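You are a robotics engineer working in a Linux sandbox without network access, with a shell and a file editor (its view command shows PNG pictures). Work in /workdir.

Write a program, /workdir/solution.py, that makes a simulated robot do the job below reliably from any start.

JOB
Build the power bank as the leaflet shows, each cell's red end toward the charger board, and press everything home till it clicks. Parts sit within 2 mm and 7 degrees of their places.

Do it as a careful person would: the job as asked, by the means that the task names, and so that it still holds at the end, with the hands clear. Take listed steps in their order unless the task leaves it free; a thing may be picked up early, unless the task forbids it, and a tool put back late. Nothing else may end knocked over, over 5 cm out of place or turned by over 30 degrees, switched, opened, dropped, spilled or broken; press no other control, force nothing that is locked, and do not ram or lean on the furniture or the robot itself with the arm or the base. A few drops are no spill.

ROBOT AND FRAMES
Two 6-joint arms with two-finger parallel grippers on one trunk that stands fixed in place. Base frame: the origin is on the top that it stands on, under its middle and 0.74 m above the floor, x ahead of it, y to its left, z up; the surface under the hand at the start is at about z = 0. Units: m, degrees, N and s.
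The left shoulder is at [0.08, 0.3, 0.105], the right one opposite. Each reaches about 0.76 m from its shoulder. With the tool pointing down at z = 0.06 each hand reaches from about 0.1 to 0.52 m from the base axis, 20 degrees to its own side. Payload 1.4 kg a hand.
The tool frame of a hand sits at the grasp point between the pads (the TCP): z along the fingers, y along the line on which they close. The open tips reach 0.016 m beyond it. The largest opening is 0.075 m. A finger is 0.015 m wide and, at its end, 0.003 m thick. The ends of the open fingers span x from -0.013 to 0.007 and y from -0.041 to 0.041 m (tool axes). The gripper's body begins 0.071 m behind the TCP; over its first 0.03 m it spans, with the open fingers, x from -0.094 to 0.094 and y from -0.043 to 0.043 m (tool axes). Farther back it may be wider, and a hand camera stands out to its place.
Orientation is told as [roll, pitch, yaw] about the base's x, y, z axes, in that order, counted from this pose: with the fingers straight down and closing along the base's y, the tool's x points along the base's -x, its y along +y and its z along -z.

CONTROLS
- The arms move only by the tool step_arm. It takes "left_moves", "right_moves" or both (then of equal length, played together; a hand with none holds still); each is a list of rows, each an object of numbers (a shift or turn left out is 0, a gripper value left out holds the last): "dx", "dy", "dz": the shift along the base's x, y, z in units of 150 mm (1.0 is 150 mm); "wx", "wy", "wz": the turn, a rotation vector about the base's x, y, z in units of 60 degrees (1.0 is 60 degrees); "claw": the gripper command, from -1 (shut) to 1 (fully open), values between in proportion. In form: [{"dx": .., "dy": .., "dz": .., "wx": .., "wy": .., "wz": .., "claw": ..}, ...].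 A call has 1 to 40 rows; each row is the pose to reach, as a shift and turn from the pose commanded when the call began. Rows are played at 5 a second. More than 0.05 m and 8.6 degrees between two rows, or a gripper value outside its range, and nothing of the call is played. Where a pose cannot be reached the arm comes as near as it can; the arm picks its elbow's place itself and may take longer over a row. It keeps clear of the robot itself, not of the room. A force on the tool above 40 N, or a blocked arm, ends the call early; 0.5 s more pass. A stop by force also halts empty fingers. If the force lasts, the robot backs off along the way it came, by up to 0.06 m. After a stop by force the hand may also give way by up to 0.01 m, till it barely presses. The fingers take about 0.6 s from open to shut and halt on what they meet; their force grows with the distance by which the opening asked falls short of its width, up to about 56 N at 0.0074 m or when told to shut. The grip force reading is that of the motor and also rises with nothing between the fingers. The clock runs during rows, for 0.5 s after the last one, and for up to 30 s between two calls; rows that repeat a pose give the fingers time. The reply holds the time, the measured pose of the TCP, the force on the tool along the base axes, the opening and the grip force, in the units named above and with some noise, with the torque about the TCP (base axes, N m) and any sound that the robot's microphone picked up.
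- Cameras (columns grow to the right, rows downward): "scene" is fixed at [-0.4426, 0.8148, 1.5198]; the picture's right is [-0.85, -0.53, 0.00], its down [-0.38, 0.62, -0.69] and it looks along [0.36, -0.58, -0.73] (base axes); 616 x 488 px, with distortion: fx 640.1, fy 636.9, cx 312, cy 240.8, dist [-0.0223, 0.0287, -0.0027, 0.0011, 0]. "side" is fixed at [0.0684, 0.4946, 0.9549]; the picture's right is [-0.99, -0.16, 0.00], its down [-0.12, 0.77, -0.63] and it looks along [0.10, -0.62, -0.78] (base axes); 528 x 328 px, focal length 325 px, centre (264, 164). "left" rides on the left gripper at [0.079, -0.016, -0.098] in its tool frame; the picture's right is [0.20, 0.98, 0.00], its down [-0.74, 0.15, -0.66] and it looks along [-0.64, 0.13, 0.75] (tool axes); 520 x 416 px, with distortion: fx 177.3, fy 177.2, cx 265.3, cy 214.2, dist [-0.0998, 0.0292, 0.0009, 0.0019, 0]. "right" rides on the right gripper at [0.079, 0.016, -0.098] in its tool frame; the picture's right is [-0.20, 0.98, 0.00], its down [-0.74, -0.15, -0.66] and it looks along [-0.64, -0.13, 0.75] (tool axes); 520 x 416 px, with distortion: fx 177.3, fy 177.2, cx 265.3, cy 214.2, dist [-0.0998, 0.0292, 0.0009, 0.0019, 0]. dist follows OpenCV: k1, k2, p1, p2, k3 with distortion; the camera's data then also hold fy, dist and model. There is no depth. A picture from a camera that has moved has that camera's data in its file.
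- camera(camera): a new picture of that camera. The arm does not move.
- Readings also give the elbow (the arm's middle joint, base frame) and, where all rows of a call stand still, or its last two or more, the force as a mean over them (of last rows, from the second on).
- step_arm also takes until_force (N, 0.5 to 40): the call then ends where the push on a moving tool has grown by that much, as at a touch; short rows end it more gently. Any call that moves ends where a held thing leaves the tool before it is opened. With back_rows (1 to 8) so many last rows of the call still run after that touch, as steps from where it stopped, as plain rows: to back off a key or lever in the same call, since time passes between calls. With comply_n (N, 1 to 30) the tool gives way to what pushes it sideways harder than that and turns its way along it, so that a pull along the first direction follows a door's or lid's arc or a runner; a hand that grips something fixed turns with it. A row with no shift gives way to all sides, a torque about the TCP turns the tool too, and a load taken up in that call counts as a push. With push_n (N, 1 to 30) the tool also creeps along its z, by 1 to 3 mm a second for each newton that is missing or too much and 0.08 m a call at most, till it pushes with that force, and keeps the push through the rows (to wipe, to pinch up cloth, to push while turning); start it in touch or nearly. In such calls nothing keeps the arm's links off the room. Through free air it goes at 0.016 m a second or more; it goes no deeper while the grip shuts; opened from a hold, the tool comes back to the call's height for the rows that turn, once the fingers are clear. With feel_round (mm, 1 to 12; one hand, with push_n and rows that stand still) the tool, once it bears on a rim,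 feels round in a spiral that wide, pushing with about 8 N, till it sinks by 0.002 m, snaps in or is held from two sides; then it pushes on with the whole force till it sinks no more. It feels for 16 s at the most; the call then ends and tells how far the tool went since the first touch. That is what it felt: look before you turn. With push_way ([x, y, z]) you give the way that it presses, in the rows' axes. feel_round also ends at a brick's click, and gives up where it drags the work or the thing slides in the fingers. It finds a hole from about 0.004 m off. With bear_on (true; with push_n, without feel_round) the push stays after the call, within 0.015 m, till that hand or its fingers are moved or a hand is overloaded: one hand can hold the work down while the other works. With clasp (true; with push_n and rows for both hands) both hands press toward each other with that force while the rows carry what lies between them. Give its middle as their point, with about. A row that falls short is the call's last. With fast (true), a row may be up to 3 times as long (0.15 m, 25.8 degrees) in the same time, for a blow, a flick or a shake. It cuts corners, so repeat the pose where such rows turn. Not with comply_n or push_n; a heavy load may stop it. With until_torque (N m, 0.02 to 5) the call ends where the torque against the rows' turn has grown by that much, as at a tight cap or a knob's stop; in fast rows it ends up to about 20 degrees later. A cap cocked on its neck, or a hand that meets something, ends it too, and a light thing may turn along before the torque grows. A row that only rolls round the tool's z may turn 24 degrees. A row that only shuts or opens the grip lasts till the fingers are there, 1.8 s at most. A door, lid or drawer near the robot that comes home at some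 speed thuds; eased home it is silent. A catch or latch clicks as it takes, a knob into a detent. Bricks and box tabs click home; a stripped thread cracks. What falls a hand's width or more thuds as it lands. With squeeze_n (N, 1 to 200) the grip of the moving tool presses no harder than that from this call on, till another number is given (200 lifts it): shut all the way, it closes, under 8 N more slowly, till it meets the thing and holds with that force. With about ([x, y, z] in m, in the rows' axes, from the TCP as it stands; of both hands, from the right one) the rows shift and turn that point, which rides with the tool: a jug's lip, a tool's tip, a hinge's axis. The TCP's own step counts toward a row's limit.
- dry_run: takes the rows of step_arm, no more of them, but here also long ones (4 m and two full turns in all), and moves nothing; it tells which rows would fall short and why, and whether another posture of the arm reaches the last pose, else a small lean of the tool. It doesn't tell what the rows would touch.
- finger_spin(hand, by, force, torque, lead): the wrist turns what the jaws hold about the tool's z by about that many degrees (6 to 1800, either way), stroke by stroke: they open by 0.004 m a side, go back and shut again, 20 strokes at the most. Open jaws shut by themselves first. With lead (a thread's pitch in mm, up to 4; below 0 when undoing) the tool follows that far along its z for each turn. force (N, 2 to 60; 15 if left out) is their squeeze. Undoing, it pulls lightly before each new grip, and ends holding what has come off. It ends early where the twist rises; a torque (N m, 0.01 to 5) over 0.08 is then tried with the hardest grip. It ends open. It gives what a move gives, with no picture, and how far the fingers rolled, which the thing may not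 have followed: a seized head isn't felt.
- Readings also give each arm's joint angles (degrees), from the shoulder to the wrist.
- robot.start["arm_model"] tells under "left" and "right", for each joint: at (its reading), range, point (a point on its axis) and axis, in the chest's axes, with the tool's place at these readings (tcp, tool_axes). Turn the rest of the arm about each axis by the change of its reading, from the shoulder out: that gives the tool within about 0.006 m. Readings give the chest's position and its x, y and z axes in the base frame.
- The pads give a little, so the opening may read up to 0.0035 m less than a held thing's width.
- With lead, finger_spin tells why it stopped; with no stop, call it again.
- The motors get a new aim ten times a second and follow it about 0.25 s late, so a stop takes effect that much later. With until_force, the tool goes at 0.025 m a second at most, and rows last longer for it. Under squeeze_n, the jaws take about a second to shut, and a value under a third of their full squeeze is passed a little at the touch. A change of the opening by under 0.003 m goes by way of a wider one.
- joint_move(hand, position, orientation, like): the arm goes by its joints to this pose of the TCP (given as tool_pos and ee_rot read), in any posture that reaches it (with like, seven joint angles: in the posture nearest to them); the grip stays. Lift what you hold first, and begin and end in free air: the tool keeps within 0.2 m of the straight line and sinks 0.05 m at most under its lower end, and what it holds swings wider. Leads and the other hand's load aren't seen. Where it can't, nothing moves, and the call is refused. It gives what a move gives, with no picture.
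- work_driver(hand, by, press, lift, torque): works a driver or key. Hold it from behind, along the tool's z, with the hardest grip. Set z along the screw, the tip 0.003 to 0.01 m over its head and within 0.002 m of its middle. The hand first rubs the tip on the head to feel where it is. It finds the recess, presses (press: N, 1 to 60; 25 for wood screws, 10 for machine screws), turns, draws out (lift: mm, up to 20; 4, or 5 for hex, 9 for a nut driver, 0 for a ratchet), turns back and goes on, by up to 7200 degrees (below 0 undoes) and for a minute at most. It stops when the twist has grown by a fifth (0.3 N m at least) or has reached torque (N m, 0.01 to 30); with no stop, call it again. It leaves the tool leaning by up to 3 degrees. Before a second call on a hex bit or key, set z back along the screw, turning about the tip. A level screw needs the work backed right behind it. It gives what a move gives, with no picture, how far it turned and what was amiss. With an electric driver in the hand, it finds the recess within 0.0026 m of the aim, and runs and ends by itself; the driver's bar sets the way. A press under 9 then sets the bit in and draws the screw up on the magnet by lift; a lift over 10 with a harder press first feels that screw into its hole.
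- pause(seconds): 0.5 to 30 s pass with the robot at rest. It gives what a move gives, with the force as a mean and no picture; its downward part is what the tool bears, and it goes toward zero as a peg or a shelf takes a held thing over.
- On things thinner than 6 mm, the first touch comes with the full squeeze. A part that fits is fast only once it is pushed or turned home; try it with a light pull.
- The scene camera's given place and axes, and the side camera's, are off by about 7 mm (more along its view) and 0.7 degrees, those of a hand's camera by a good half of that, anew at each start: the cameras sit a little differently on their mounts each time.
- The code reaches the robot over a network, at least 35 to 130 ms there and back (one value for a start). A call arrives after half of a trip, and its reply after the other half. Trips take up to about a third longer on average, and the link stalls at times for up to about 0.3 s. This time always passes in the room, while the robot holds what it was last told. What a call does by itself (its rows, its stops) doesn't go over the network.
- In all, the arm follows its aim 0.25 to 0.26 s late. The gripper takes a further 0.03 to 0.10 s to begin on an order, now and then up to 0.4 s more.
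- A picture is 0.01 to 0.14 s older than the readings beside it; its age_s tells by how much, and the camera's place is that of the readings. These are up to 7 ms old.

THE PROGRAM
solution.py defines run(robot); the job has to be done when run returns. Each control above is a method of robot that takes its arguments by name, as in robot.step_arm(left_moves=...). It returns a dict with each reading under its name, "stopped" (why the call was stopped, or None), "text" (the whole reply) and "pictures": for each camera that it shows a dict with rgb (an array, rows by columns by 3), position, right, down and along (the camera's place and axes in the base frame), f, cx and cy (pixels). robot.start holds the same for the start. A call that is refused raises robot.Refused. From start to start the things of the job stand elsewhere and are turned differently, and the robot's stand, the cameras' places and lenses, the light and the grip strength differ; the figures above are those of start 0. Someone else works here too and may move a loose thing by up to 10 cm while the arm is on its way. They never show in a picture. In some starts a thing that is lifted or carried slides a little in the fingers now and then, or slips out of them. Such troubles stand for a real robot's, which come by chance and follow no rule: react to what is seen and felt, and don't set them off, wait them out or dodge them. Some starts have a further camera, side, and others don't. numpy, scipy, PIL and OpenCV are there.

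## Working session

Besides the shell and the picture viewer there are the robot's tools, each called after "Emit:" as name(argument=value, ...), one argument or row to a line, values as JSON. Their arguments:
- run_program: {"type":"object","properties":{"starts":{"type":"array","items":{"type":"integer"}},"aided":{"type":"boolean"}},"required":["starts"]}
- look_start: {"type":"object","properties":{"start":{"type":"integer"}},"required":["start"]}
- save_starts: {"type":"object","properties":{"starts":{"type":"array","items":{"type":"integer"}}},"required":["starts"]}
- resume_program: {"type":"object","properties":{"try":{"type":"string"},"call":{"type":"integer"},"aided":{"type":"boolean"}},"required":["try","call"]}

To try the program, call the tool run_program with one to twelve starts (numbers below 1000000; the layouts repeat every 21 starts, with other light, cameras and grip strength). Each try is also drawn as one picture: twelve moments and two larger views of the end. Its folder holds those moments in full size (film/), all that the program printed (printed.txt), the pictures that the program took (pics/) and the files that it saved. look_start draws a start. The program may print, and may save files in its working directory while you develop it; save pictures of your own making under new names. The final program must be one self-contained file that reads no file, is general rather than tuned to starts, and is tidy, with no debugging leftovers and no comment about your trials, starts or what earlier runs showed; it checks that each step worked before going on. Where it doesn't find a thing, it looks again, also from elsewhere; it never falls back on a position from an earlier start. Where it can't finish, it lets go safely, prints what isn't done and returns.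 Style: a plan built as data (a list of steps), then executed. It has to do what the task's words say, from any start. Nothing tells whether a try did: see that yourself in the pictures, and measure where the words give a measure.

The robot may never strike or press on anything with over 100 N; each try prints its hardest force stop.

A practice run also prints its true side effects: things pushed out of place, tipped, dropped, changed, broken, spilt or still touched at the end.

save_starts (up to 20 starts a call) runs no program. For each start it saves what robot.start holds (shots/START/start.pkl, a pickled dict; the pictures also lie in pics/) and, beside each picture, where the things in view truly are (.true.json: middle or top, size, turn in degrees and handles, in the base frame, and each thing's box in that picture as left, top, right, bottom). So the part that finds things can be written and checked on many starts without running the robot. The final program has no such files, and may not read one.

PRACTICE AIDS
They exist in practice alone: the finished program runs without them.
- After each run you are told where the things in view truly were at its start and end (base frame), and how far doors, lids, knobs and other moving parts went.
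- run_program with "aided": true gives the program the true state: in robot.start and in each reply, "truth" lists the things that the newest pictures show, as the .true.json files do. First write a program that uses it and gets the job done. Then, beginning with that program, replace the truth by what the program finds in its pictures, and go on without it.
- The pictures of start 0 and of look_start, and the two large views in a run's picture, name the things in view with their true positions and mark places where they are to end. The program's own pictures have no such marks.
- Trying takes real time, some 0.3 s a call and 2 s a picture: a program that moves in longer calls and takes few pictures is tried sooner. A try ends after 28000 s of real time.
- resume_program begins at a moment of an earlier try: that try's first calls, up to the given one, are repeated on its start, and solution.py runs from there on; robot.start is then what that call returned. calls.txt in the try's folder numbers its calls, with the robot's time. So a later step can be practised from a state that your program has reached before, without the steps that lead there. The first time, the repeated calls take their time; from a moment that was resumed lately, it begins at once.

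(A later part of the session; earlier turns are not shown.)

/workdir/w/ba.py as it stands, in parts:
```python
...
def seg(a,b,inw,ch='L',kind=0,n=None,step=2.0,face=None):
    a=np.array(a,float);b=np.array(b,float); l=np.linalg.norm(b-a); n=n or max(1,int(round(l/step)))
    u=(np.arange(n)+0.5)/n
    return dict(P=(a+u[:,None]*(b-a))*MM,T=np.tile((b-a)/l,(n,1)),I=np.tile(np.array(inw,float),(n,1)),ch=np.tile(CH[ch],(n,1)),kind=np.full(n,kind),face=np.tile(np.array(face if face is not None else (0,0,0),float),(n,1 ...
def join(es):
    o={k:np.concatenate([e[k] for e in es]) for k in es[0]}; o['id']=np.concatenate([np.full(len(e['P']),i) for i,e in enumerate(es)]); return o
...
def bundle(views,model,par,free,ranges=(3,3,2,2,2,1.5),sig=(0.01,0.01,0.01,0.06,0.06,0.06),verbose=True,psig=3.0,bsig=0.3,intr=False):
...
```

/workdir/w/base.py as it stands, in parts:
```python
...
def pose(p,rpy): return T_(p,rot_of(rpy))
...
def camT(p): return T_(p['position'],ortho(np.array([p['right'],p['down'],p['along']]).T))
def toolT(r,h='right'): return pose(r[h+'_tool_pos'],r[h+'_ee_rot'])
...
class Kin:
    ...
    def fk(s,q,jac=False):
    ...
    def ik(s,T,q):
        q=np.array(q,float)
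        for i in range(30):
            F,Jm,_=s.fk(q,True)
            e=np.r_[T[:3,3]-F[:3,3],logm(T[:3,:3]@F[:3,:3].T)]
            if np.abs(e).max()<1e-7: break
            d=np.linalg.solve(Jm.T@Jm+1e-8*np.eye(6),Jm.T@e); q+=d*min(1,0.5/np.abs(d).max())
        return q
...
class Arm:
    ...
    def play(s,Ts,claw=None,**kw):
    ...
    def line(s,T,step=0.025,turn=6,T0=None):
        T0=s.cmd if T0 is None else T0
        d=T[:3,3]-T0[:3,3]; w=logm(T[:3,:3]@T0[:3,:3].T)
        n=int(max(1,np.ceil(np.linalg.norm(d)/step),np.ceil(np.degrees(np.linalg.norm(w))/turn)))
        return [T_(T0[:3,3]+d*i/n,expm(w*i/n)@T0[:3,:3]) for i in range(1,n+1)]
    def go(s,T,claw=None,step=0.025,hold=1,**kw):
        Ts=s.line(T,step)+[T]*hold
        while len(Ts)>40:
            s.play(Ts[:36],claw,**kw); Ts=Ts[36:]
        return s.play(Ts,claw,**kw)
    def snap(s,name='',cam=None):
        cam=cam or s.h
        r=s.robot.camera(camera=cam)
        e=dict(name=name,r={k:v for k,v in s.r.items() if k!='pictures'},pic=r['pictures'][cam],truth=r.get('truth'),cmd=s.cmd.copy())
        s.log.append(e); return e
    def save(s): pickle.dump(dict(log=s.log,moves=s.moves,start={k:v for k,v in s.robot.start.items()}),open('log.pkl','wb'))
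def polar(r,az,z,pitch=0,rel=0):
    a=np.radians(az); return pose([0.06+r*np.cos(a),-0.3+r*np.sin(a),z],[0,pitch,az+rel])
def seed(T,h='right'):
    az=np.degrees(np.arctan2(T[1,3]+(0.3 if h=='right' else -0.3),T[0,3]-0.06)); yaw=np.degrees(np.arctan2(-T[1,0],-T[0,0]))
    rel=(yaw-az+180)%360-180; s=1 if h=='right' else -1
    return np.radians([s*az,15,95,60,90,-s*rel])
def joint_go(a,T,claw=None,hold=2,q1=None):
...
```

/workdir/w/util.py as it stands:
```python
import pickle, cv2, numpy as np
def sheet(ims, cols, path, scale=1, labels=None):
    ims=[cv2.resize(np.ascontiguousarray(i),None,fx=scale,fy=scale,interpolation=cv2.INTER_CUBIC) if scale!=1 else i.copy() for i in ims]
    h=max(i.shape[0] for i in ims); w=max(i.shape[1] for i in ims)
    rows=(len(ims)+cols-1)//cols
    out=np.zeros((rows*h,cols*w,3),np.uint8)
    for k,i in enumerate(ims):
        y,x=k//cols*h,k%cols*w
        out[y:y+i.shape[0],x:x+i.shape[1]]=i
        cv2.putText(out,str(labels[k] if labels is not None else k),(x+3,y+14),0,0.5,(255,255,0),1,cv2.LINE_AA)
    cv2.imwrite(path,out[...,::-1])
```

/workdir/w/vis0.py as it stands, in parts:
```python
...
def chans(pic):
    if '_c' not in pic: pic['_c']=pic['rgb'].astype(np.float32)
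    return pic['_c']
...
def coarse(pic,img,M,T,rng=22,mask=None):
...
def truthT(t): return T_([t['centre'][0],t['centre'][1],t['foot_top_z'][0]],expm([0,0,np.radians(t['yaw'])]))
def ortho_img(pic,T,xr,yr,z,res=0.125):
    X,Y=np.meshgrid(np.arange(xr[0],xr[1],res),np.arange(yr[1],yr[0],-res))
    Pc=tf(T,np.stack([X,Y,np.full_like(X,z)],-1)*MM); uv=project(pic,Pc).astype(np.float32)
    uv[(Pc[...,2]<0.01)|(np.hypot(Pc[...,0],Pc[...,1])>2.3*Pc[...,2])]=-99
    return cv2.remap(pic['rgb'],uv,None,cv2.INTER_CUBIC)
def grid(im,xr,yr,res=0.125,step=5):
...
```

View /workdir/w/a.png

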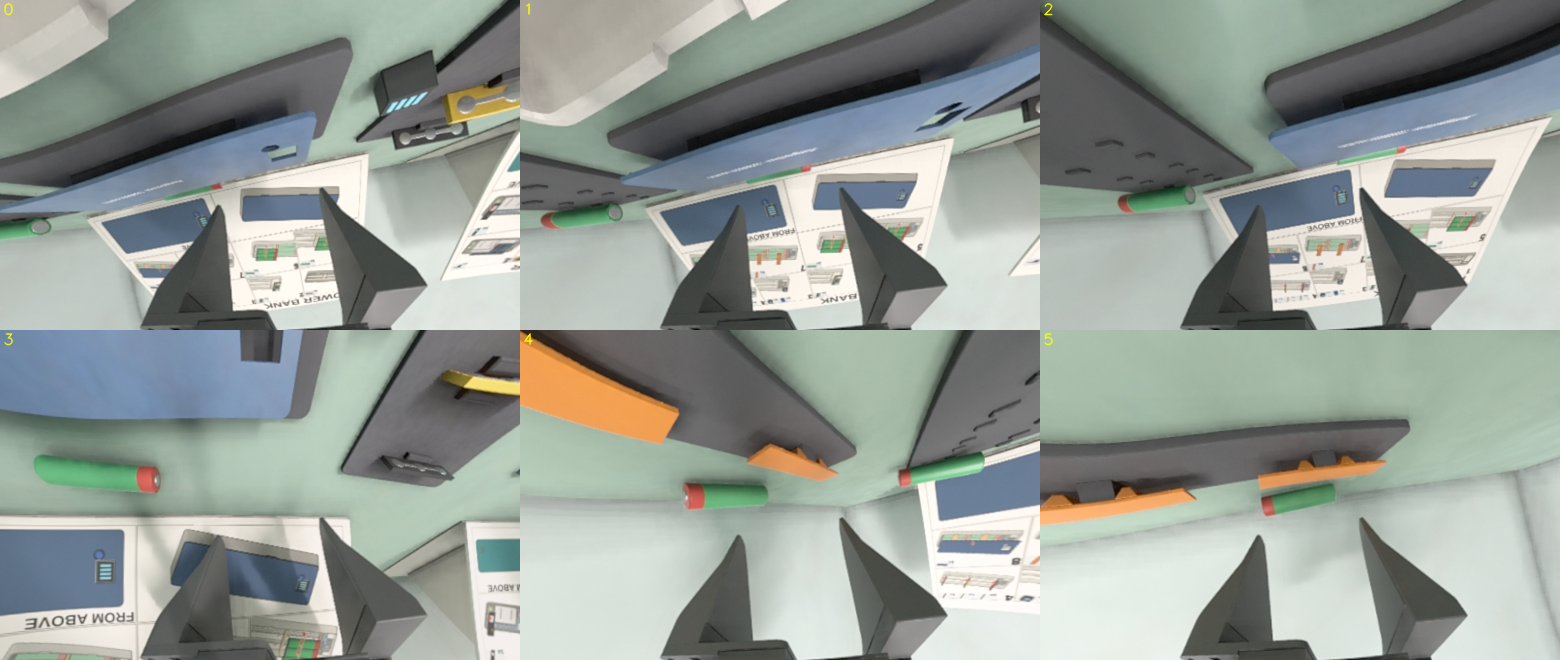

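View /workdir/w/b.png

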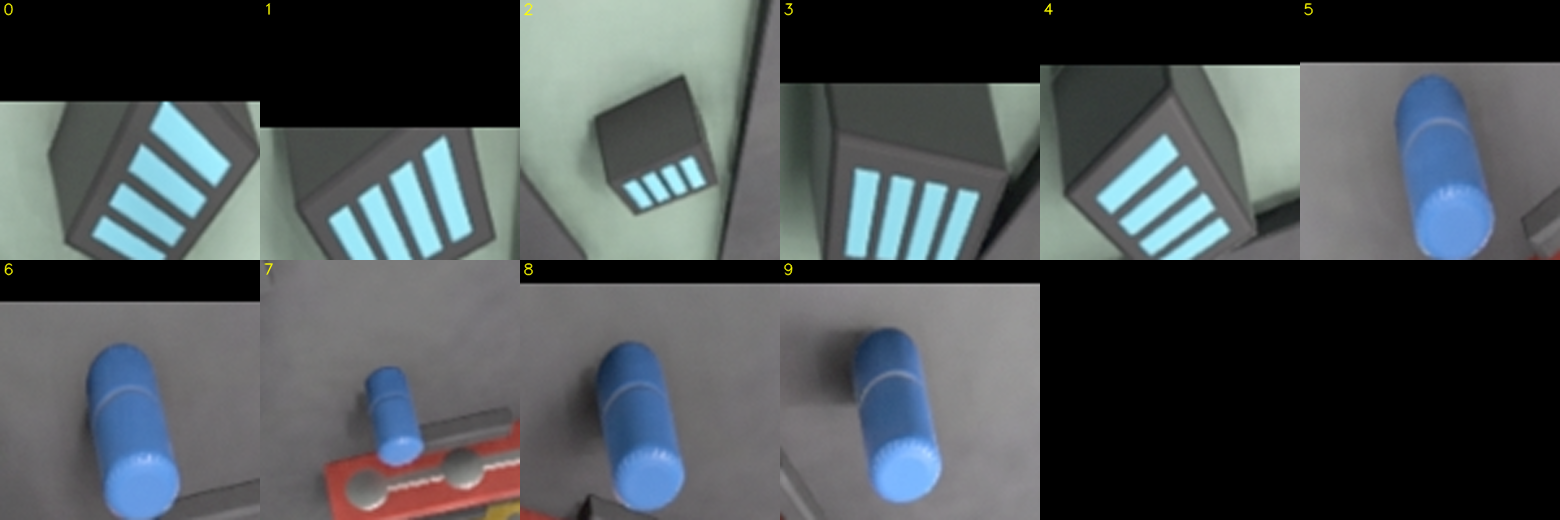

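```bash
cd /workdir && cat > solution.py <<'EOF'
import sys; sys.path.insert(0,'/workdir/w')
from base import *
np.set_printoptions(precision=2,suppress=True,linewidth=160)
def run(robot):
    a=Arm(robot); K=a.kin; out=[]
    def qm(): return K.ik(a.T,np.radians(np.array(a.r['right_joint angles'])[J]))
    def rec(tag,q): 
        T=K.fk(q); e=np.degrees(qm()-q); p=(a.T[:3,3]-T[:3,3])*1000; out.append((tag,np.degrees(q),e,p)); print(tag,e,p)
    rng=np.random.default_rng(0)
    T0=polar(0.24,-20,0.09); joint_go(a,T0); q0=K.ik(T0,seed(T0))
    for mode in ('same','dith','dith2','slow','fastd'):
        for i in range(6):
            q=q0+np.radians(rng.uniform(-1,1,6)*3)
            a.go(K.fk(q+np.radians(rng.uniform(-1,1,6)*3)),hold=1)
            if mode=='same':
                d=np.radians([2,-2,2,2,2,2]); Q=[q+d,q+d,q+d*.66,q+d*.33,q,q]
            if mode=='slow':
                d=np.radians([2,-2,2,2,2,2]); Q=[q+d]+[q+d*u for u in np.linspace(1,0,16)]
            if mode=='dith':
                d=np.radians([1.5,1.5,1.5,1.5,1.5,1.5]); Q=[q+d*u*(-1)**k for k,u in enumerate(np.linspace(1,0,12))]
            if mode=='dith2':
                d=np.radians([1.2,1.5,1.5,1.2,1.2,1.2]); Q=[q+d*u*(-1)**(k//2) for k,u in enumerate(np.linspace(1,0,30))]
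            if mode=='fastd':
                d=np.radians([2,-2,2,2,2,2]); Q=[q+d,q+d,q+d,q,q,q]
            Ts=[K.fk(x) for x in Q]; a.play(a.line(Ts[0])+Ts[1:]); rec(mode,q)
    pickle.dump(out,open('out.pkl','wb'))
EOF
```

```text
(no output)
```

Emit:
run_program(
  starts=[2],
)

```text
start 2: the program crashed; ended at 20 s after 15 calls; force stops 0; side effects: none; picture: runs/008_start2/film.png
truly, at the start (base frame, m): white bank shell middle [0.247, -0.271, 0.012], turned -89.0 degrees; red contact strip middle [0.253, -0.044, 0.014], turned 1.0 degrees; yellow contact strip middle [0.299, -0.043, 0.014], turned 1.0 degrees; black contact strip middle [0.345, -0.043, 0.014], turned 1.0 degrees; charger board middle [0.166, -0.021, 0.018], turned -89.0 degrees; level display middle [0.415, -0.142, 0.008], turned 178.0 degrees; blue button cap middle [0.082, -0.074, 0.008], turned 166.0 degrees; round green cell middle [0.118, -0.192, 0.009], turned -61.0 degrees; round green cell middle [0.214, -0.45, 0.015], turned -151.0 degrees; round green cell middle [0.496, -0.564, 0.009], turned -113.0 degrees; round green cell middle [0.28, -0.455, 0.014], turned -91.0 degrees; round green cell middle [0.215, -0.631, 0.009], turned -155.0 degrees; round green cell middle [0.076, -0.574, 0.009], turned -35.0 degrees; orange cell strap middle [0.286, -0.564, 0.013], turned -87.0 degrees; blue bank lid middle [0.361, -0.284, 0.019], turned -91.0 degrees; teal back cover middle [0.37, 0.29, 0.018], turned -90.0 degrees
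truly, at the end (base frame, m): white bank shell middle [0.247, -0.271, 0.012], turned -89.0 degrees; red contact strip middle [0.253, -0.044, 0.014], turned 1.0 degrees; yellow contact strip middle [0.299, -0.043, 0.014], turned 1.0 degrees; black contact strip middle [0.345, -0.043, 0.014], turned 1.0 degrees; charger board middle [0.166, -0.021, 0.018], turned -89.0 degrees; level display middle [0.415, -0.142, 0.008], turned 178.0 degrees; blue button cap middle [0.082, -0.074, 0.008], turned 166.0 degrees; round green cell middle [0.118, -0.192, 0.009], turned -61.0 degrees; round green cell middle [0.214, -0.45, 0.015], turned -151.0 degrees; round green cell middle [0.496, -0.564, 0.009], turned -113.0 degrees; round green cell middle [0.28, -0.455, 0.014], turned -91.0 degrees; round green cell middle [0.215, -0.631, 0.009], turned -155.0 degrees; round green cell middle [0.076, -0.574, 0.009], turned -35.0 degrees; orange cell strap middle [0.186, -0.57, 0.013], turned -87.0 degrees; orange cell strap middle [0.286, -0.564, 0.013], turned -87.0 degrees; blue bank lid middle [0.361, -0.284, 0.019], turned -91.0 degrees
same [ 0.33 -0.28  0.52  0.5   0.44  0.46] [-4.07  2.02 -0.8 ]
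same [ 0.33 -0.49  0.74  0.34  0.45  0.33] [-4.53  1.8  -0.73]
same [ 0.34 -0.12  0.38  0.4   0.26  0.32] [-3.03  1.81 -0.31]
same [ 0.12 -0.38  0.58  0.4   0.25  0.1 ] [-4.22  1.34 -0.02]
same [ 0.54 -0.39  0.47  0.47  0.55  0.49] [-3.37  2.47  0.42]
same [ 0.04 -0.43  0.56  0.63  0.07  0.23] [-4.88  1.96 -0.14]
Traceback (most recent call last):
  File "solution.py", line 25, in run
    Ts=[K.fk(x) for x in Q]; a.play(a.line(Ts[0])+Ts[1:]); rec(mode,q)
                             ~~~~~~^^^^^^^^^^^^^^^^^^^^^^
  File "/workdir/w/base.py", line 67, in play
    s.r=r=s.robot.step_arm(**{s.h+'_moves':rows},**kw)
          ~~~~~~~~~~~~~~~~^^^^^^^^^^^^^^^^^^^^^^^^^^^^
Refused: row 2 steps farther than a row can; nothing moved
```

```bash
cd /workdir && python3 - <<'EOF'
s=open('solution.py').read()
s=s.replace("np.radians([1.5,1.5,1.5,1.5,1.5,1.5])","np.radians([1.2,1.5,1.5,1.2,1.2,1.2])").replace("np.radians([1.2,1.5,1.5,1.2,1.2,1.2]); Q=[q+d*u*(-1)**(k//2)","np.radians([1.,1.2,1.2,1.,1.,1.]); Q=[q+d*u*(-1)**(k//2)")
s=s.replace("for mode in ('same',","for mode in ('rep',").replace("q=q0+np.radians(rng.uniform(-1,1,6)*3)\n","q=q0+np.radians(rng.uniform(-1,1,6)*3)*(mode!='rep')\n").replace("if mode=='same'","if mode=='rep'").replace("a.line(Ts[0])+Ts[1:])","a.line(Ts[0])+Ts[1:],fast=True)")
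open('solution.py','w').write(s)
EOF
```

```text
(no output)
```

Emit:
run_program(
  starts=[2],
  aided=true,
)

```text
start 2: the program ran to its end; ended at 139 s after 61 calls; force stops 0; side effects: none; picture: runs/009_start2/film.png
truly, at the start (base frame, m): white bank shell middle [0.247, -0.271, 0.012], turned -89.0 degrees; red contact strip middle [0.253, -0.044, 0.014], turned 1.0 degrees; yellow contact strip middle [0.299, -0.043, 0.014], turned 1.0 degrees; black contact strip middle [0.345, -0.043, 0.014], turned 1.0 degrees; charger board middle [0.166, -0.021, 0.018], turned -89.0 degrees; level display middle [0.415, -0.142, 0.008], turned 178.0 degrees; blue button cap middle [0.082, -0.074, 0.008], turned 166.0 degrees; round green cell middle [0.118, -0.192, 0.009], turned -61.0 degrees; round green cell middle [0.214, -0.45, 0.015], turned -151.0 degrees; round green cell middle [0.496, -0.564, 0.009], turned -113.0 degrees; round green cell middle [0.28, -0.455, 0.014], turned -91.0 degrees; round green cell middle [0.215, -0.631, 0.009], turned -155.0 degrees; round green cell middle [0.076, -0.574, 0.009], turned -35.0 degrees; orange cell strap middle [0.286, -0.564, 0.013], turned -87.0 degrees; blue bank lid middle [0.361, -0.284, 0.019], turned -91.0 degrees; teal back cover middle [0.37, 0.29, 0.018], turned -90.0 degrees
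truly, at the end (base frame, m): white bank shell middle [0.247, -0.271, 0.012], turned -89.0 degrees; red contact strip middle [0.253, -0.044, 0.014], turned 1.0 degrees; yellow contact strip middle [0.299, -0.043, 0.014], turned 1.0 degrees; black contact strip middle [0.345, -0.043, 0.014], turned 1.0 degrees; charger board middle [0.166, -0.021, 0.018], turned -89.0 degrees; level display middle [0.415, -0.142, 0.008], turned 178.0 degrees; blue button cap middle [0.082, -0.074, 0.008], turned 166.0 degrees; round green cell middle [0.118, -0.192, 0.009], turned -61.0 degrees; round green cell middle [0.214, -0.45, 0.015], turned -151.0 degrees; round green cell middle [0.496, -0.564, 0.009], turned -113.0 degrees; round green cell middle [0.28, -0.455, 0.014], turned -91.0 degrees; round green cell middle [0.215, -0.631, 0.009], turned -155.0 degrees; round green cell middle [0.076, -0.574, 0.009], turned -35.0 degrees; orange cell strap middle [0.186, -0.57, 0.013], turned -87.0 degrees; orange cell strap middle [0.286, -0.564, 0.013], turned -87.0 degrees; blue bank lid middle [0.361, -0.284, 0.019], turned -91.0 degrees
rep [ 0.14 -0.24  0.43  0.51  0.3   0.34] [-3.93  1.38 -0.2 ]
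rep [ 0.25 -0.27  0.3   0.46  0.3   0.25] [-3.03  1.48  0.3 ]
rep [ 0.35 -0.22  0.37  0.35  0.3   0.35] [-2.73  1.88 -0.2 ]
rep [ 0.12 -0.25  0.33  0.63  0.3   0.02] [-4.03  1.08  0.3 ]
rep [ 0.41 -0.25  0.37  0.37  0.5   0.41] [-2.93  1.68 -0.1 ]
rep [ 0.15 -0.47  0.67  0.4   0.4   0.35] [-4.63  1.38 -0.3 ]
dith [-0.04 -0.08  0.13  0.01  0.06 -0.07] [-0.77 -0.15 -0.12]
dith [-0.    0.03 -0.03  0.08 -0.02  0.01] [-0.17  0.11  0.1 ]
dith [ 0.02 -0.   -0.06  0.06 -0.06 -0.17] [0.1  0.07 0.28]
dith [ 0.14  0.16 -0.21  0.24 -0.04  0.08] [0.3  0.71 0.3 ]
dith [-0.04  0.21 -0.23  0.11  0.13 -0.12] [ 0.37 -0.8   0.1 ]
dith [ 0.12  0.5  -0.48  0.44  0.1  -0.08] [0.43 0.02 0.1 ]
dith2 [-0.06  0.04  0.04  0.05 -0.05 -0.2 ] [-0.46 -0.1  -0.25]
dith2 [ 0.02  0.2   0.03  0.17 -0.    0.01] [-0.84  0.38 -0.79]
dith2 [-0.08  0.32 -0.1   0.01  0.08  0.01] [ 0.17 -0.64 -0.85]
dith2 [-0.12  0.21 -0.01  0.1  -0.08 -0.16] [-0.5  -0.28 -0.73]
dith2 [ 0.1   0.1  -0.02 -0.12  0.04  0.01] [ 0.63  0.1  -0.39]
dith2 [ 0.05  0.1   0.14  0.04  0.08 -0.15] [-0.94  0.18 -0.82]
slow [ 0.28 -0.39  0.6   0.21  0.43  0.66] [-3.39  1.41 -0.31]
slow [ 0.52 -0.43  0.67  0.35  0.64  0.43] [-4.18  2.06 -0.52]
slow [ 0.3  -0.32  0.33  0.56  0.43  0.38] [-3.41  1.62  0.77]
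slow [ 0.36 -0.51  0.57  0.5   0.5   0.5 ] [-4.38  1.78  0.46]
slow [ 0.27 -0.47  0.69  0.44  0.67  0.44] [-4.98  1.38 -0.45]
slow [ 0.26 -0.45  0.38  0.62  0.29  0.39] [-3.92  1.72  1.05]
fastd [ 0.57 -0.76  0.79  0.61  0.45  0.52] [-5.38  3.55  0.1 ]
fastd [ 0.7  -0.41  0.54  0.4   0.61  0.72] [-3.47  2.94 -0.09]
fastd [ 0.3  -0.58  0.77  0.56  0.12  0.44] [-5.22  3.08 -0.21]
fastd [ 0.4  -0.49  0.77  0.26  0.6   0.3 ] [-4.36  1.65 -0.79]
fastd [ 0.38 -0.51  0.73  0.28  0.44  0.54] [-4.16  2.17 -0.53]
fastd [ 0.38 -0.58  0.9   0.3   0.35  0.36] [-4.95  2.67 -0.45]
```

```bash
cd /workdir
cat > w/o3.py <<'EOF'
import sys; sys.path.insert(0,'/workdir/w')
from ba import *
for run in ('006_start12','006_start13','007_start9'):
    D=pickle.load(open(f'runs/{run}/log.pkl','rb')); K=Kin(D['start']); E=[];Tq=[]
    for cmd,r in D['moves']:
        if r['stopped'] or 'reach' in r['text']: continue
        q=K.ik(toolT(r),np.radians(np.array(r['right_joint angles'])[J])); qc=K.ik(cmd,q)
        if np.abs(qc-q).max()>0.03: continue
        _,Jm,_=K.fk(q,True); E.append(qc-q); Tq.append(Jm.T@np.r_[r['right_force'],r['right_torque']])
    E=np.array(E);Tq=np.array(Tq)
    for j in range(6):
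        A=np.c_[E[:,j],np.ones(len(E))]; x=np.linalg.lstsq(A,Tq[:,j],rcond=None)[0]; print(run,j,x,(A@x-Tq[:,j]).std().round(3),Tq[:,j].std().round(3),np.degrees(E[:,j]).std().round(2))
print(K.pt,K.ax,K.T0,np.degrees(K.q0),sep='\n')
print(D['moves'][3][1]['text'])
EOF
python3 w/o3.py
```

```text
006_start12 0 [-12.33   0.04] 0.204 0.211 0.25
006_start12 1 [12.74  0.03] 0.206 0.242 0.57
006_start12 2 [-51.47  -0.  ] 0.306 0.619 0.6
006_start12 3 [19.57  0.04] 0.376 0.406 0.45
006_start12 4 [-0.52 -0.03] 0.103 0.103 0.49
006_start12 5 [-1.68  0.02] 0.046 0.048 0.37
006_start13 0 [-8.79 -0.02] 0.14 0.148 0.3
006_start13 1 [15.11  0.03] 0.187 0.241 0.58
006_start13 2 [-52.15  -0.09] 0.246 0.57 0.56
006_start13 3 [-5.19 -0.03] 0.336 0.337 0.36
006_start13 4 [-5.7  -0.01] 0.093 0.099 0.33
006_start13 5 [0.26 0.  ] 0.038 0.038 0.42
007_start9 0 [-15.38  -0.03] 0.096 0.117 0.25
007_start9 1 [20.33 -0.04] 0.203 0.281 0.55
007_start9 2 [-50.4   -0.31] 0.467 0.627 0.48
007_start9 3 [40.89 -0.  ] 0.379 0.443 0.32
007_start9 4 [ 0.59 -0.02] 0.059 0.059 0.28
007_start9 5 [-1.91  0.  ] 0.024 0.025 0.24
[[ 0.06 -0.3   0.06]
 [ 0.08 -0.3   0.1 ]
 [ 0.19 -0.3   0.34]
 [ 0.44 -0.3   0.36]
 [ 0.48 -0.3   0.29]
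 [ 0.44 -0.3   0.25]]
[[ 0.    0.    1.  ]
 [-0.01  1.    0.  ]
 [-0.01  1.    0.  ]
 [-0.01  1.    0.  ]
 [-1.   -0.01  0.01]
 [-0.01  0.01 -1.  ]]
[[-1.    0.   -0.01  0.4 ]
 [ 0.    1.    0.01 -0.3 ]
 [ 0.01  0.01 -1.    0.12]
 [ 0.    0.    0.    1.  ]]
[ 0.46 25.37 73.74 81.67 89.58  0.59]
t: 8.8
left_tool_pos: [0.3965, 0.2954, 0.1217]
left_ee_rot: [-0.4, 0.4, 0.1]
left_force: [-0.2, 0.0, -0.4]
left_mean force: [0.05, -0.14, -0.11]
left_torque: [-0.01, 0.01, 0.01]
left_width: 0.0749
left_finger_force: 0.1
left_joint angles: [0.5, 24.8, 0.0, 75.1, 80.5, 89.6, 0.6]
left_elbow: [0.1916, 0.2977, 0.345]
right_tool_pos: [0.2946, -0.5318, 0.2177]
right_ee_rot: [0.0, -44.4, -44.8]
right_force: [1.6, -0.7, 1.7]
right_mean force: [0.82, -0.48, 0.83]
right_torque: [0.0, 0.0, 0.0]
right_width: 0.0451
right_finger_force: 0.0
right_joint angles: [-44.6, -15.7, 0.0, 105.5, 45.9, 90.1, 0.1]
right_elbow: [0.0208, -0.2605, 0.3606]
right joints allow a turn about the tool's z of: [120.0, -120.0]
chest position: [0.0001, 0.0001, 0.105]
chest axes: [[1.0, 0.0, 0.0], [0.0, 1.0, 0.0], [0.0, 0.0, 1.0]]
```

```bash
cd /workdir && cat > solution.py <<'EOF'
import sys; sys.path.insert(0,'/workdir/w')
from base import *
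np.set_printoptions(precision=2,suppress=True,linewidth=160)
def run(robot):
    a=Arm(robot); K=a.kin; t0=time.time()
    def qm(): return K.ik(a.T,np.radians(np.array(a.r['right_joint angles'])[J]))
    def rec(tag): 
        q=qm(); e=np.degrees(K.ik(a.cmd,q)-q); _,Jm,_=K.fk(q,True); F=np.array(a.r.get('right_mean force',a.r['right_force']))
        print(tag,'p',a.T[:3,3]*1000,'cmd',a.cmd[:3,3]*1000,'e',e,'F',F,'tau',Jm.T@np.r_[F,a.r['right_torque']]); a.snap(tag)
    P=lambda z,x=0.29,y=-0.135:pose([x,y,z],[0,0,20])
    joint_go(a,P(0.08),claw=-0.97); a.go(P(0.035),hold=3); rec('free')
    for z in (0.025,0.02,0.015,0.01,0.005,0.0,-0.005,-0.01,-0.02,0.0,0.01,0.03):
        a.go(P(z),hold=3); rec('z')
    a.go(P(0.0),until_force=3,hold=0); rec('until')
    for n in (5,10,20,30):
        a.play([a.cmd]*8,push_n=n,bear_on=True); rec('push%d'%n)
    a.cmd=a.T; a.go(P(0.05),hold=3); rec('up')
    print(time.time()-t0,a.r['t'])
    a.save()
EOF
```

```text
(no output)
```

Emit:
run_program(
  starts=[2],
  aided=true,
)

```text
start 2: the program ran to its end; ended at 34 s after 39 calls; force stops 0; side effects: none; picture: runs/010_start2/film.png
truly, at the start (base frame, m): white bank shell middle [0.247, -0.271, 0.012], turned -89.0 degrees; red contact strip middle [0.253, -0.044, 0.014], turned 1.0 degrees; yellow contact strip middle [0.299, -0.043, 0.014], turned 1.0 degrees; black contact strip middle [0.345, -0.043, 0.014], turned 1.0 degrees; charger board middle [0.166, -0.021, 0.018], turned -89.0 degrees; level display middle [0.415, -0.142, 0.008], turned 178.0 degrees; blue button cap middle [0.082, -0.074, 0.008], turned 166.0 degrees; round green cell middle [0.118, -0.192, 0.009], turned -61.0 degrees; round green cell middle [0.214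, -0.45, 0.015], turned -151.0 degrees; round green cell middle [0.496, -0.564, 0.009], turned -113.0 degrees; round green cell middle [0.28, -0.455, 0.014], turned -91.0 degrees; round green cell middle [0.215, -0.631, 0.009], turned -155.0 degrees; round green cell middle [0.076, -0.574, 0.009], turned -35.0 degrees; orange cell strap middle [0.286, -0.564, 0.013], turned -87.0 degrees; blue bank lid middle [0.361, -0.284, 0.019], turned -91.0 degrees; teal back cover middle [0.37, 0.29, 0.018], turned -90.0 degrees
truly, at the end (base frame, m): white bank shell middle [0.247, -0.271, 0.012], turned -89.0 degrees; red contact strip middle [0.253, -0.044, 0.014], turned 1.0 degrees; yellow contact strip middle [0.299, -0.043, 0.014], turned 1.0 degrees; black contact strip middle [0.345, -0.043, 0.014], turned 1.0 degrees; charger board middle [0.166, -0.021, 0.018], turned -89.0 degrees; level display middle [0.415, -0.142, 0.008], turned 178.0 degrees; blue button cap middle [0.082, -0.074, 0.008], turned 166.0 degrees; round green cell middle [0.118, -0.192, 0.009], turned -61.0 degrees; round green cell middle [0.214, -0.45, 0.015], turned -151.0 degrees; round green cell middle [0.28, -0.455, 0.014], turned -91.0 degrees; round green cell middle [0.215, -0.631, 0.009], turned -155.0 degrees; round green cell middle [0.076, -0.574, 0.009], turned -35.0 degrees; orange cell strap middle [0.286, -0.564, 0.013], turned -87.0 degrees; blue bank lid middle [0.361, -0.284, 0.019], turned -91.0 degrees; teal back cover middle [0.37, 0.29, 0.018], turned -90.0 degrees; black parts rest middle [0.245, -0.044, 0.007], turned -89.0 degrees
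md [ 290. -135.   10.] e [ 0.19  0.83  0.56 -0.79  0.37  0.29] F [0.89 0.41 5.5 ] tau [-0.03 -1.48 -1.32  0.04 -0.06 -0.01]
z p [ 291.3 -134.4   16.1] cmd [ 290. -135.    5.] e [ 0.21  1.28  1.16 -1.85  0.37  0.31] F [1.63 0.45 8.12] tau [-0.17 -2.18 -1.99  0.05 -0.03 -0.  ]
z p [ 291.3 -134.3   15.8] cmd [ 290. -135.    0.] e [ 0.2   1.74  1.74 -2.88  0.37  0.3 ] F [ 2.06  0.92 11.9 ] tau [-0.11 -3.24 -2.93  0.05 -0.08 -0.01]
z p [ 291.5 -134.5   15.6] cmd [ 290. -135.   -5.] e [ 0.26  2.23  2.3  -3.93  0.37  0.26] F [ 1.98  0.85 15.47] tau [-0.14 -4.13 -3.53  0.26 -0.15  0.02]
z p [ 291.4 -134.5   15.3] cmd [ 290. -135.  -10.] e [ 0.23  2.93  2.6  -4.74  0.32  0.23] F [ 2.31  0.86 18.76] tau [-0.21 -4.97 -4.21  0.36 -0.14  0.04]
z p [ 291.3 -134.3   15. ] cmd [ 290. -135.  -20.] e [ 0.15  4.2   3.43 -6.64  0.28  0.25] F [ 1.22 -0.12 24.19] tau [-0.23 -6.33 -4.81  0.85 -0.11 -0.01]
z p [ 291.4 -134.8   16.1] cmd [ 290. -135.    0.] e [ 0.24  2.16  1.33 -2.5   0.28  0.34] F [ 1.2   0.11 11.55] tau [-0.17 -3.06 -2.5   0.27 -0.04 -0.01]
z p [ 291.3 -134.9   16.6] cmd [ 290. -135.   10.] e [ 0.24  1.26  0.14 -0.41  0.28  0.34] F [-0.06 -0.44  4.08] tau [-0.11 -1.05 -0.69  0.23 -0.01  0.  ]
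z p [ 288.1 -136.7   26.5] cmd [ 290. -135.   30.] e [ 0.23 -0.35 -0.53  0.25  0.36  0.34] F [-0.56 -0.78 -1.13] tau [-0.08  0.35  0.5   0.15  0.05 -0.03]
   ! ["stopped in row 2 (right hand): the force on the tool changed by as much as was asked; the commanded pose now lies on the row's line, as far along as the tool got"]
until p [ 291.3 -134.5   16.7] cmd [ 291.3 -134.5   16.7] e [0. 0. 0. 0. 0. 0.] F [0.9 1.1 2.8] tau [ 0.09 -0.82 -0.96 -0.18 -0.1   0.05]
push5 p [ 291.3 -134.2   16.2] cmd [ 291.3 -134.5   16.7] e [-0.04 -0.08 -0.02  0.1  -0.   -0.04] F [ 0.79 -0.22  5.02] tau [-0.2  -1.33 -1.09  0.12  0.03  0.  ]
push10 p [ 291.2 -134.1   15.9] cmd [ 291.3 -134.5   16.7] e [-0.07 -0.1  -0.07  0.17 -0.   -0.07] F [ 1.48  0.26 10.21] tau [-0.21 -2.74 -2.33  0.16 -0.04  0.01]
push20 p [ 291.2 -134.1   15.5] cmd [ 291.3 -134.5   16.7] e [-0.08 -0.05 -0.22  0.36 -0.02 -0.08] F [ 2.23  0.33 17.72] tau [-0.28 -4.73 -3.94  0.36 -0.05 -0.02]
push30 p [ 289.6 -135.1   13.3] cmd [ 291.3 -134.5   16.7] e [-0.08  0.05 -0.91  0.86 -0.   -0.08] F [ 1.17 -0.5  26.68] tau [-0.31 -6.85 -5.07  1.13 -0.11 -0.03]
up p [ 290.8 -134.4   16.4] cmd [ 290. -135.   50.] e [ 0.09 -2.02 -5.41  8.2   0.23  0.19] F [-0.89 -0.93  4.4 ] tau [-0.06 -1.08 -0.44  0.45 -0.04 -0.03]
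26.26241421699524 33.5
```

```bash
cd /workdir
cat > w/o3.py <<'EOF'
import sys; sys.path.insert(0,'/workdir/w')
from ba import *
ims=[]
for k in range(40):
    s=pickle.load(open(f'shots/{k}/start.pkl','rb')); p=s['pictures']['right']; im=p['rgb']
    L=np.log(cv2.GaussianBlur(im[:200].astype(np.float32),(0,0),1)+3); a=L[...,0]-L[...,1]; b=L[...,2]-L[...,1]
    m=(a<-.1)&(a>-.45)&(b<-.1)&(b>-.45)
    g=im[380:410,260:330].reshape(-1,3).mean(0)
    if k%3==0: print(k,round(m.mean(),2),np.median(a[m]).round(2),np.median(b[m]).round(2),np.median(im[:200][m],0),g.round(),p['f'],p['cx'],p['cy'],p['dist'][:2])
    ims.append(im[:330])
sheet(ims,8,'w/a.png',0.38)
EOF
python3 w/o3.py
```

```text
0 0.5 -0.16 -0.18 [128. 151. 125.] [63. 63. 58.] 177.3 265.3 214.2 [-0.1   0.03]
3 0.71 -0.19 -0.16 [121. 147. 126.] [49. 51. 48.] 177.3 265.3 214.2 [-0.1   0.03]
6 0.48 -0.17 -0.12 [124. 148. 129.] [62. 63. 61.] 177.3 265.3 214.2 [-0.1   0.03]
9 0.44 -0.16 -0.19 [131. 152. 126.] [58. 58. 52.] 177.3 265.3 214.2 [-0.1   0.03]
12 0.36 -0.16 -0.13 [142. 167. 146.] [65. 64. 63.] 177.3 265.3 214.2 [-0.1   0.03]
15 0.41 -0.18 -0.14 [140. 169. 146.] [73. 74. 71.] 177.3 265.3 214.2 [-0.1   0.03]
18 0.02 -0.28 -0.1 [ 93. 124. 111.] [62. 68. 71.] 177.3 265.3 214.2 [-0.1   0.03]
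21 0.51 -0.19 -0.17 [156. 189. 160.] [82. 84. 77.] 177.3 265.3 214.2 [-0.1   0.03]
24 0.71 -0.17 -0.17 [133. 158. 133.] [49. 48. 44.] 177.3 265.3 214.2 [-0.1   0.03]
27 0.49 -0.15 -0.17 [126. 148. 123.] [60. 60. 55.] 177.3 265.3 214.2 [-0.1   0.03]
30 0.2 -0.2 -0.12 [ 97. 120. 106.] [61. 61. 61.] 177.3 265.3 214.2 [-0.1   0.03]
33 0.39 -0.18 -0.16 [129. 157. 132.] [70. 72. 68.] 177.3 265.3 214.2 [-0.1   0.03]
36 0.42 -0.18 -0.13 [124. 152. 131.] [63. 64. 62.] 177.3 265.3 214.2 [-0.1   0.03]
39 0.04 -0.26 -0.11 [ 81. 105.  94.] [46. 49. 51.] 177.3 265.3 214.2 [-0.1   0.03]
```

View /workdir/w/a.png

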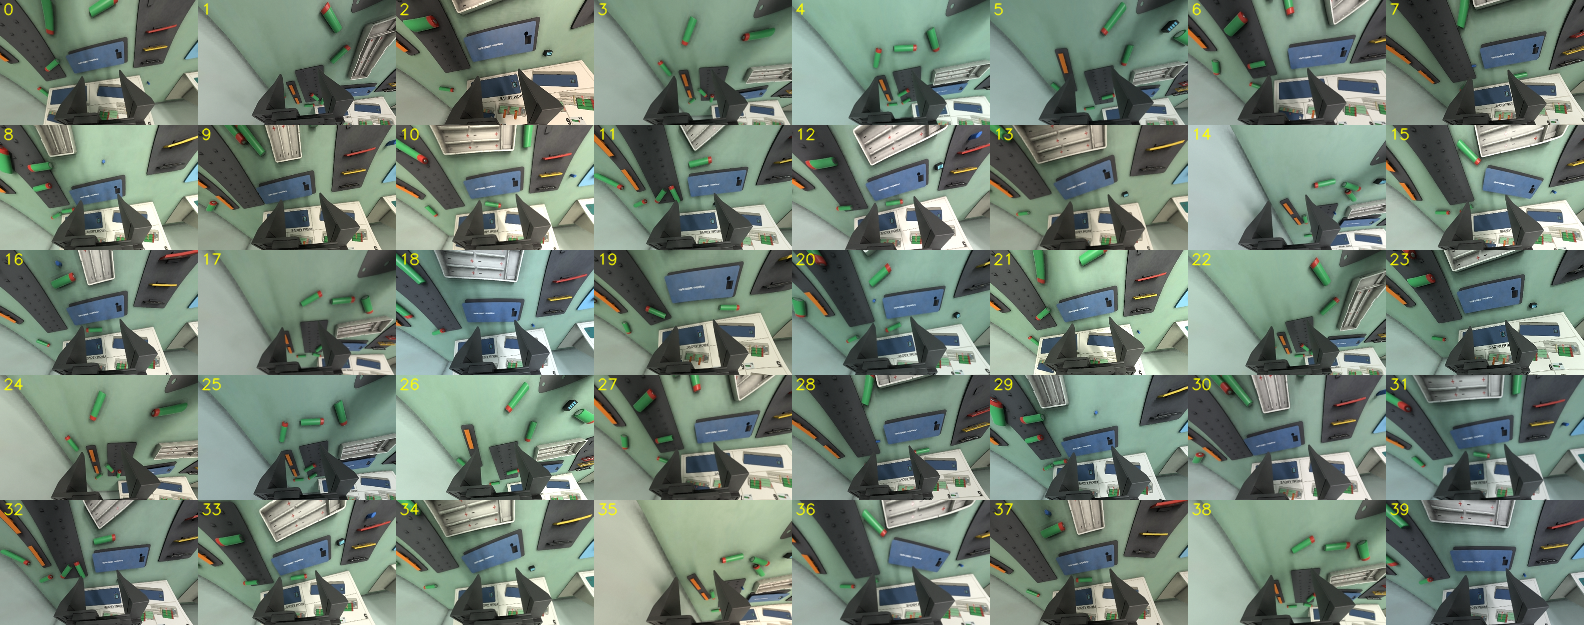

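```bash
cd /workdir && cat > w/ba_board.py <<'EOF'
import sys; sys.path.insert(0,'/workdir/w')
from ba import *
def rect(x0,x1,y0,y1,z,ch,sg=1,n=8,kind=0,sides='lrbt',m=1.0):
    d=dict(l=seg((x0,y0+m,z),(x0,y1-m,z),(sg,0,0),ch,kind,n=n),r=seg((x1,y0+m,z),(x1,y1-m,z),(-sg,0,0),ch,kind,n=n),b=seg((x0+m,y0,z),(x1-m,y0,z),(0,sg,0),ch,kind,n=n),t=seg((x0+m,y1,z),(x1-m,y1,z),(0,-sg,0),ch,kind,n=n))
    return [d[k] for k in sides]
def model(p):
    E=rect(-p['W']/2,p['W']/2,-30,30,1.6,'GR',n=20)
    E+=rect(p['ux0'],p['ux1'],p['uy0'],p['uy1'],p['uz'],'R')+rect(p['ux0'],p['ux1'],p['vy0'],p['vy1'],p['uz'],'R')
    E+=rect(p['fx0'],p['fx1'],p['fy0'],p['fy1'],p['fz'],'-G',kind=1)
    B=[((p['ux0'],p['uy0'],0),(p['ux1'],p['uy1'],p['uz']-.1)),((p['ux0'],p['vy0'],0),(p['ux1'],p['vy1'],p['uz']-.1))]
    return join(E),B
par=dict(W=23,ux0=-11.5,ux1=2.5,uy0=-27,uy1=-14,vy0=14,vy1=27,uz=8.6,fx0=-9,fx1=7,fy0=-6,fy1=13,fz=3)
if __name__=='__main__':
    D=pickle.load(open('runs/005_start4/log.pkl','rb')); L=D['log']; views=[]; ims=[]
    for k in range(31,41):
        l=L[k]; t=[x for x in l['truth'] if 'charger' in x['name']]
        if not t: continue
        pic=l['pic']; pic['cx']-=.5; pic['cy']-=.5; T=inv(camT(pic))@truthT(t[0])
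        M,B=model(par); u=np.isin(M['id'],range(4,12)); g=np.ascontiguousarray(chans(pic)[...,0])
        T=coarse(pic,g,(M['P'][u],M['T'][u],M['I'][u]),T,rng=30)
        views.append(dict(pic=pic,T=T,k=k,sig=(.01,.01,.01,.05,.05,.05)))
    bundle(views,model,par,[],ranges=(8,8,6,6,5))
    par=bundle(views,model,par,list(par),ranges=(6,5,5,4,4,3,3,2,2,2))
    print([round(v['q'],2) for v in views]); M,B=model(par)
    ims=[grid(ortho_img(v['pic'],v['T'],(-16,16),(-34,34),z,0.1),(-16,16),(-34,34),0.1) for v in sorted(views,key=lambda v:-v['q'])[:5] for z in (1.6,)]
    sheet(ims,5,'w/a.png'); pickle.dump((views,par),open('w/board_views.pkl','wb'))
EOF
python3 w/ba_board.py
```

```text
 [] []
q 0.55 rms 0.29 bias 0.47
W=23.00(0.06) ux0=-11.23(0.04) ux1=2.32(0.05) uy0=-27.27(0.03) uy1=-14.53(0.06) vy0=14.21(0.09) vy1=27.28(0.06) uz=7.89(0.05) fx0=-7.84(0.03) fx1=7.83(0.04) fy0=-6.69(0.05) fy1=12.62(0.06) fz=2.29(0.05) [] []
q 0.80 rms 0.20 bias -0.09
[np.float64(0.87), np.float64(0.86), np.float64(0.85), np.float64(0.82), np.float64(0.9), np.float64(0.77), 0, 0, 0, 0]
```

View /workdir/w/a.png

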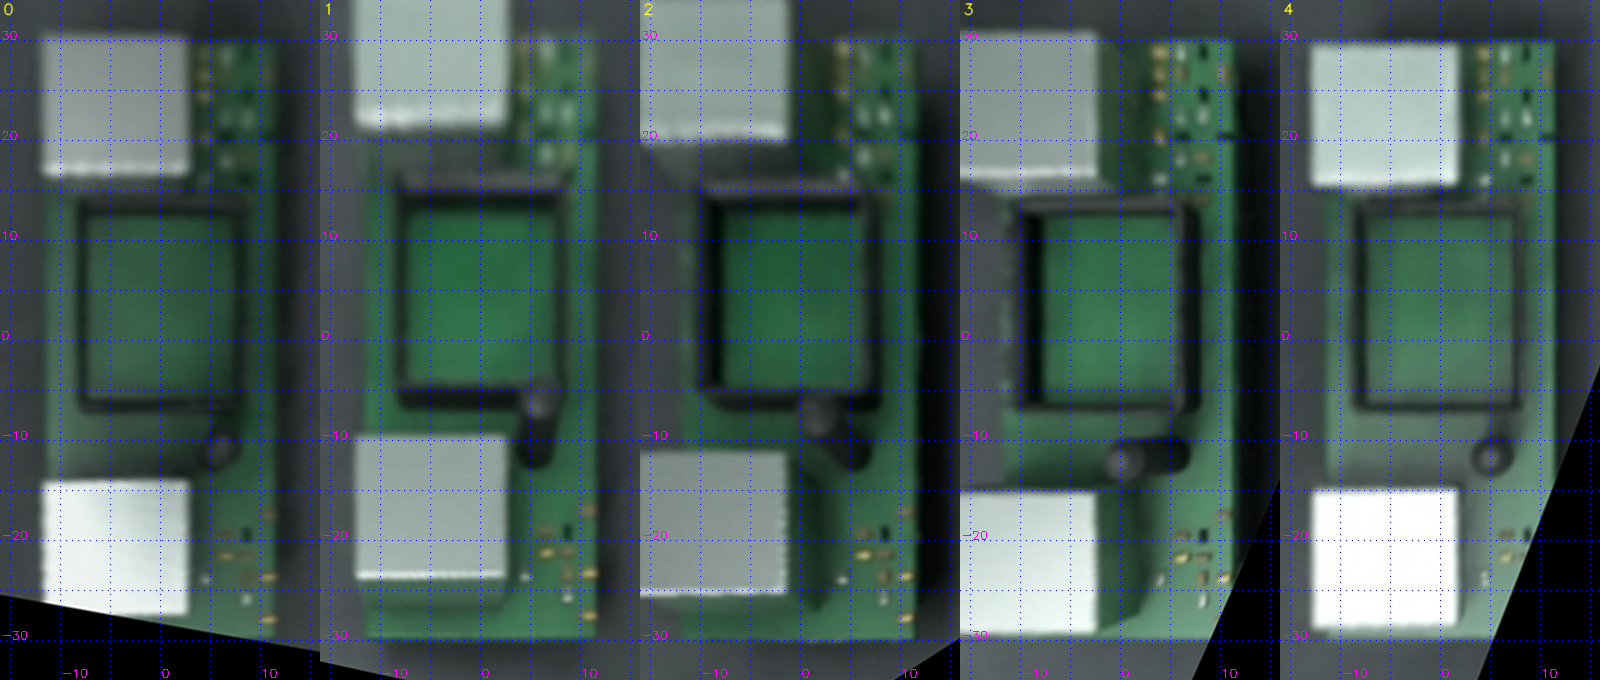

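```bash
cd /workdir
cat > solution.py <<'EOF'
import sys; sys.path.insert(0,'/workdir/w')
from base import *
np.set_printoptions(precision=2,suppress=True,linewidth=160)
def run(robot):
    a=Arm(robot); K=a.kin; t0=time.time()
    def qm(): return K.ik(a.T,np.radians(np.array(a.r['right_joint angles'])[J]))
    rng=np.random.default_rng(0)
    T0=polar(0.24,0,0.09); joint_go(a,T0); q0=K.ik(T0,seed(T0))
    print(robot.dry_run(right_moves=[dict(dx=-1.3,dz=-0.3)]))
    base=np.array([1.2,1.5,1.5,1.2,1.2,1.2])
    for name,sg in (('A',[1,1,1,1,1,1]),('B',[1,1,-1,1,-1,1])):
      for amp in (1,1.5):
        d=np.radians(base*sg*amp); E=[];E2=[];E3=[];E4=[]
        for i in range(6):
            q=q0+np.radians(rng.uniform(-1,1,6)*3); T=K.fk(q)
            Ts=[K.fk(q+d*u*(-1)**k) for k,u in enumerate(np.r_[1,1,np.linspace(1,0.3,9),0])]; a.play(a.line(Ts[0])+Ts[1:],fast=True)
            E.append((a.T[:3,3]-T[:3,3])*1000); p=a.T[:3,3]
            T2=T.copy(); T2[2,3]-=0.005; q2=K.ik(T2,q)
            if i%2:
                Ts=[K.fk(q+(q2-q)*min(1,k/6)+d*u*(-1)**k) for k,u in enumerate(np.r_[0.8,0.8,0.8,0.8,0.8,0.8,0.7,0.6,0.5,0.4,0.3,0])]; a.play(Ts,fast=True); E2.append((a.T[:3,3]-T2[:3,3])*1000)
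            else:
                lag=np.radians([0,.42,.55,.45,0,0])*np.sign(q2-q); a.play([K.fk(q+lag),K.fk((q+q2)/2+lag),K.fk(q2+lag),K.fk(q2+lag)]); E3.append((a.T[:3,3]-T2[:3,3])*1000)
        f=lambda E:'%s %s'%(np.mean(E,0),np.std(E,0))
        print(name,amp,'settle',f(E),'dith-desc',f(E2),'lag-desc',f(E3))
    print(time.time()-t0,a.r['t'])
EOF
```

```text
(no output)
```

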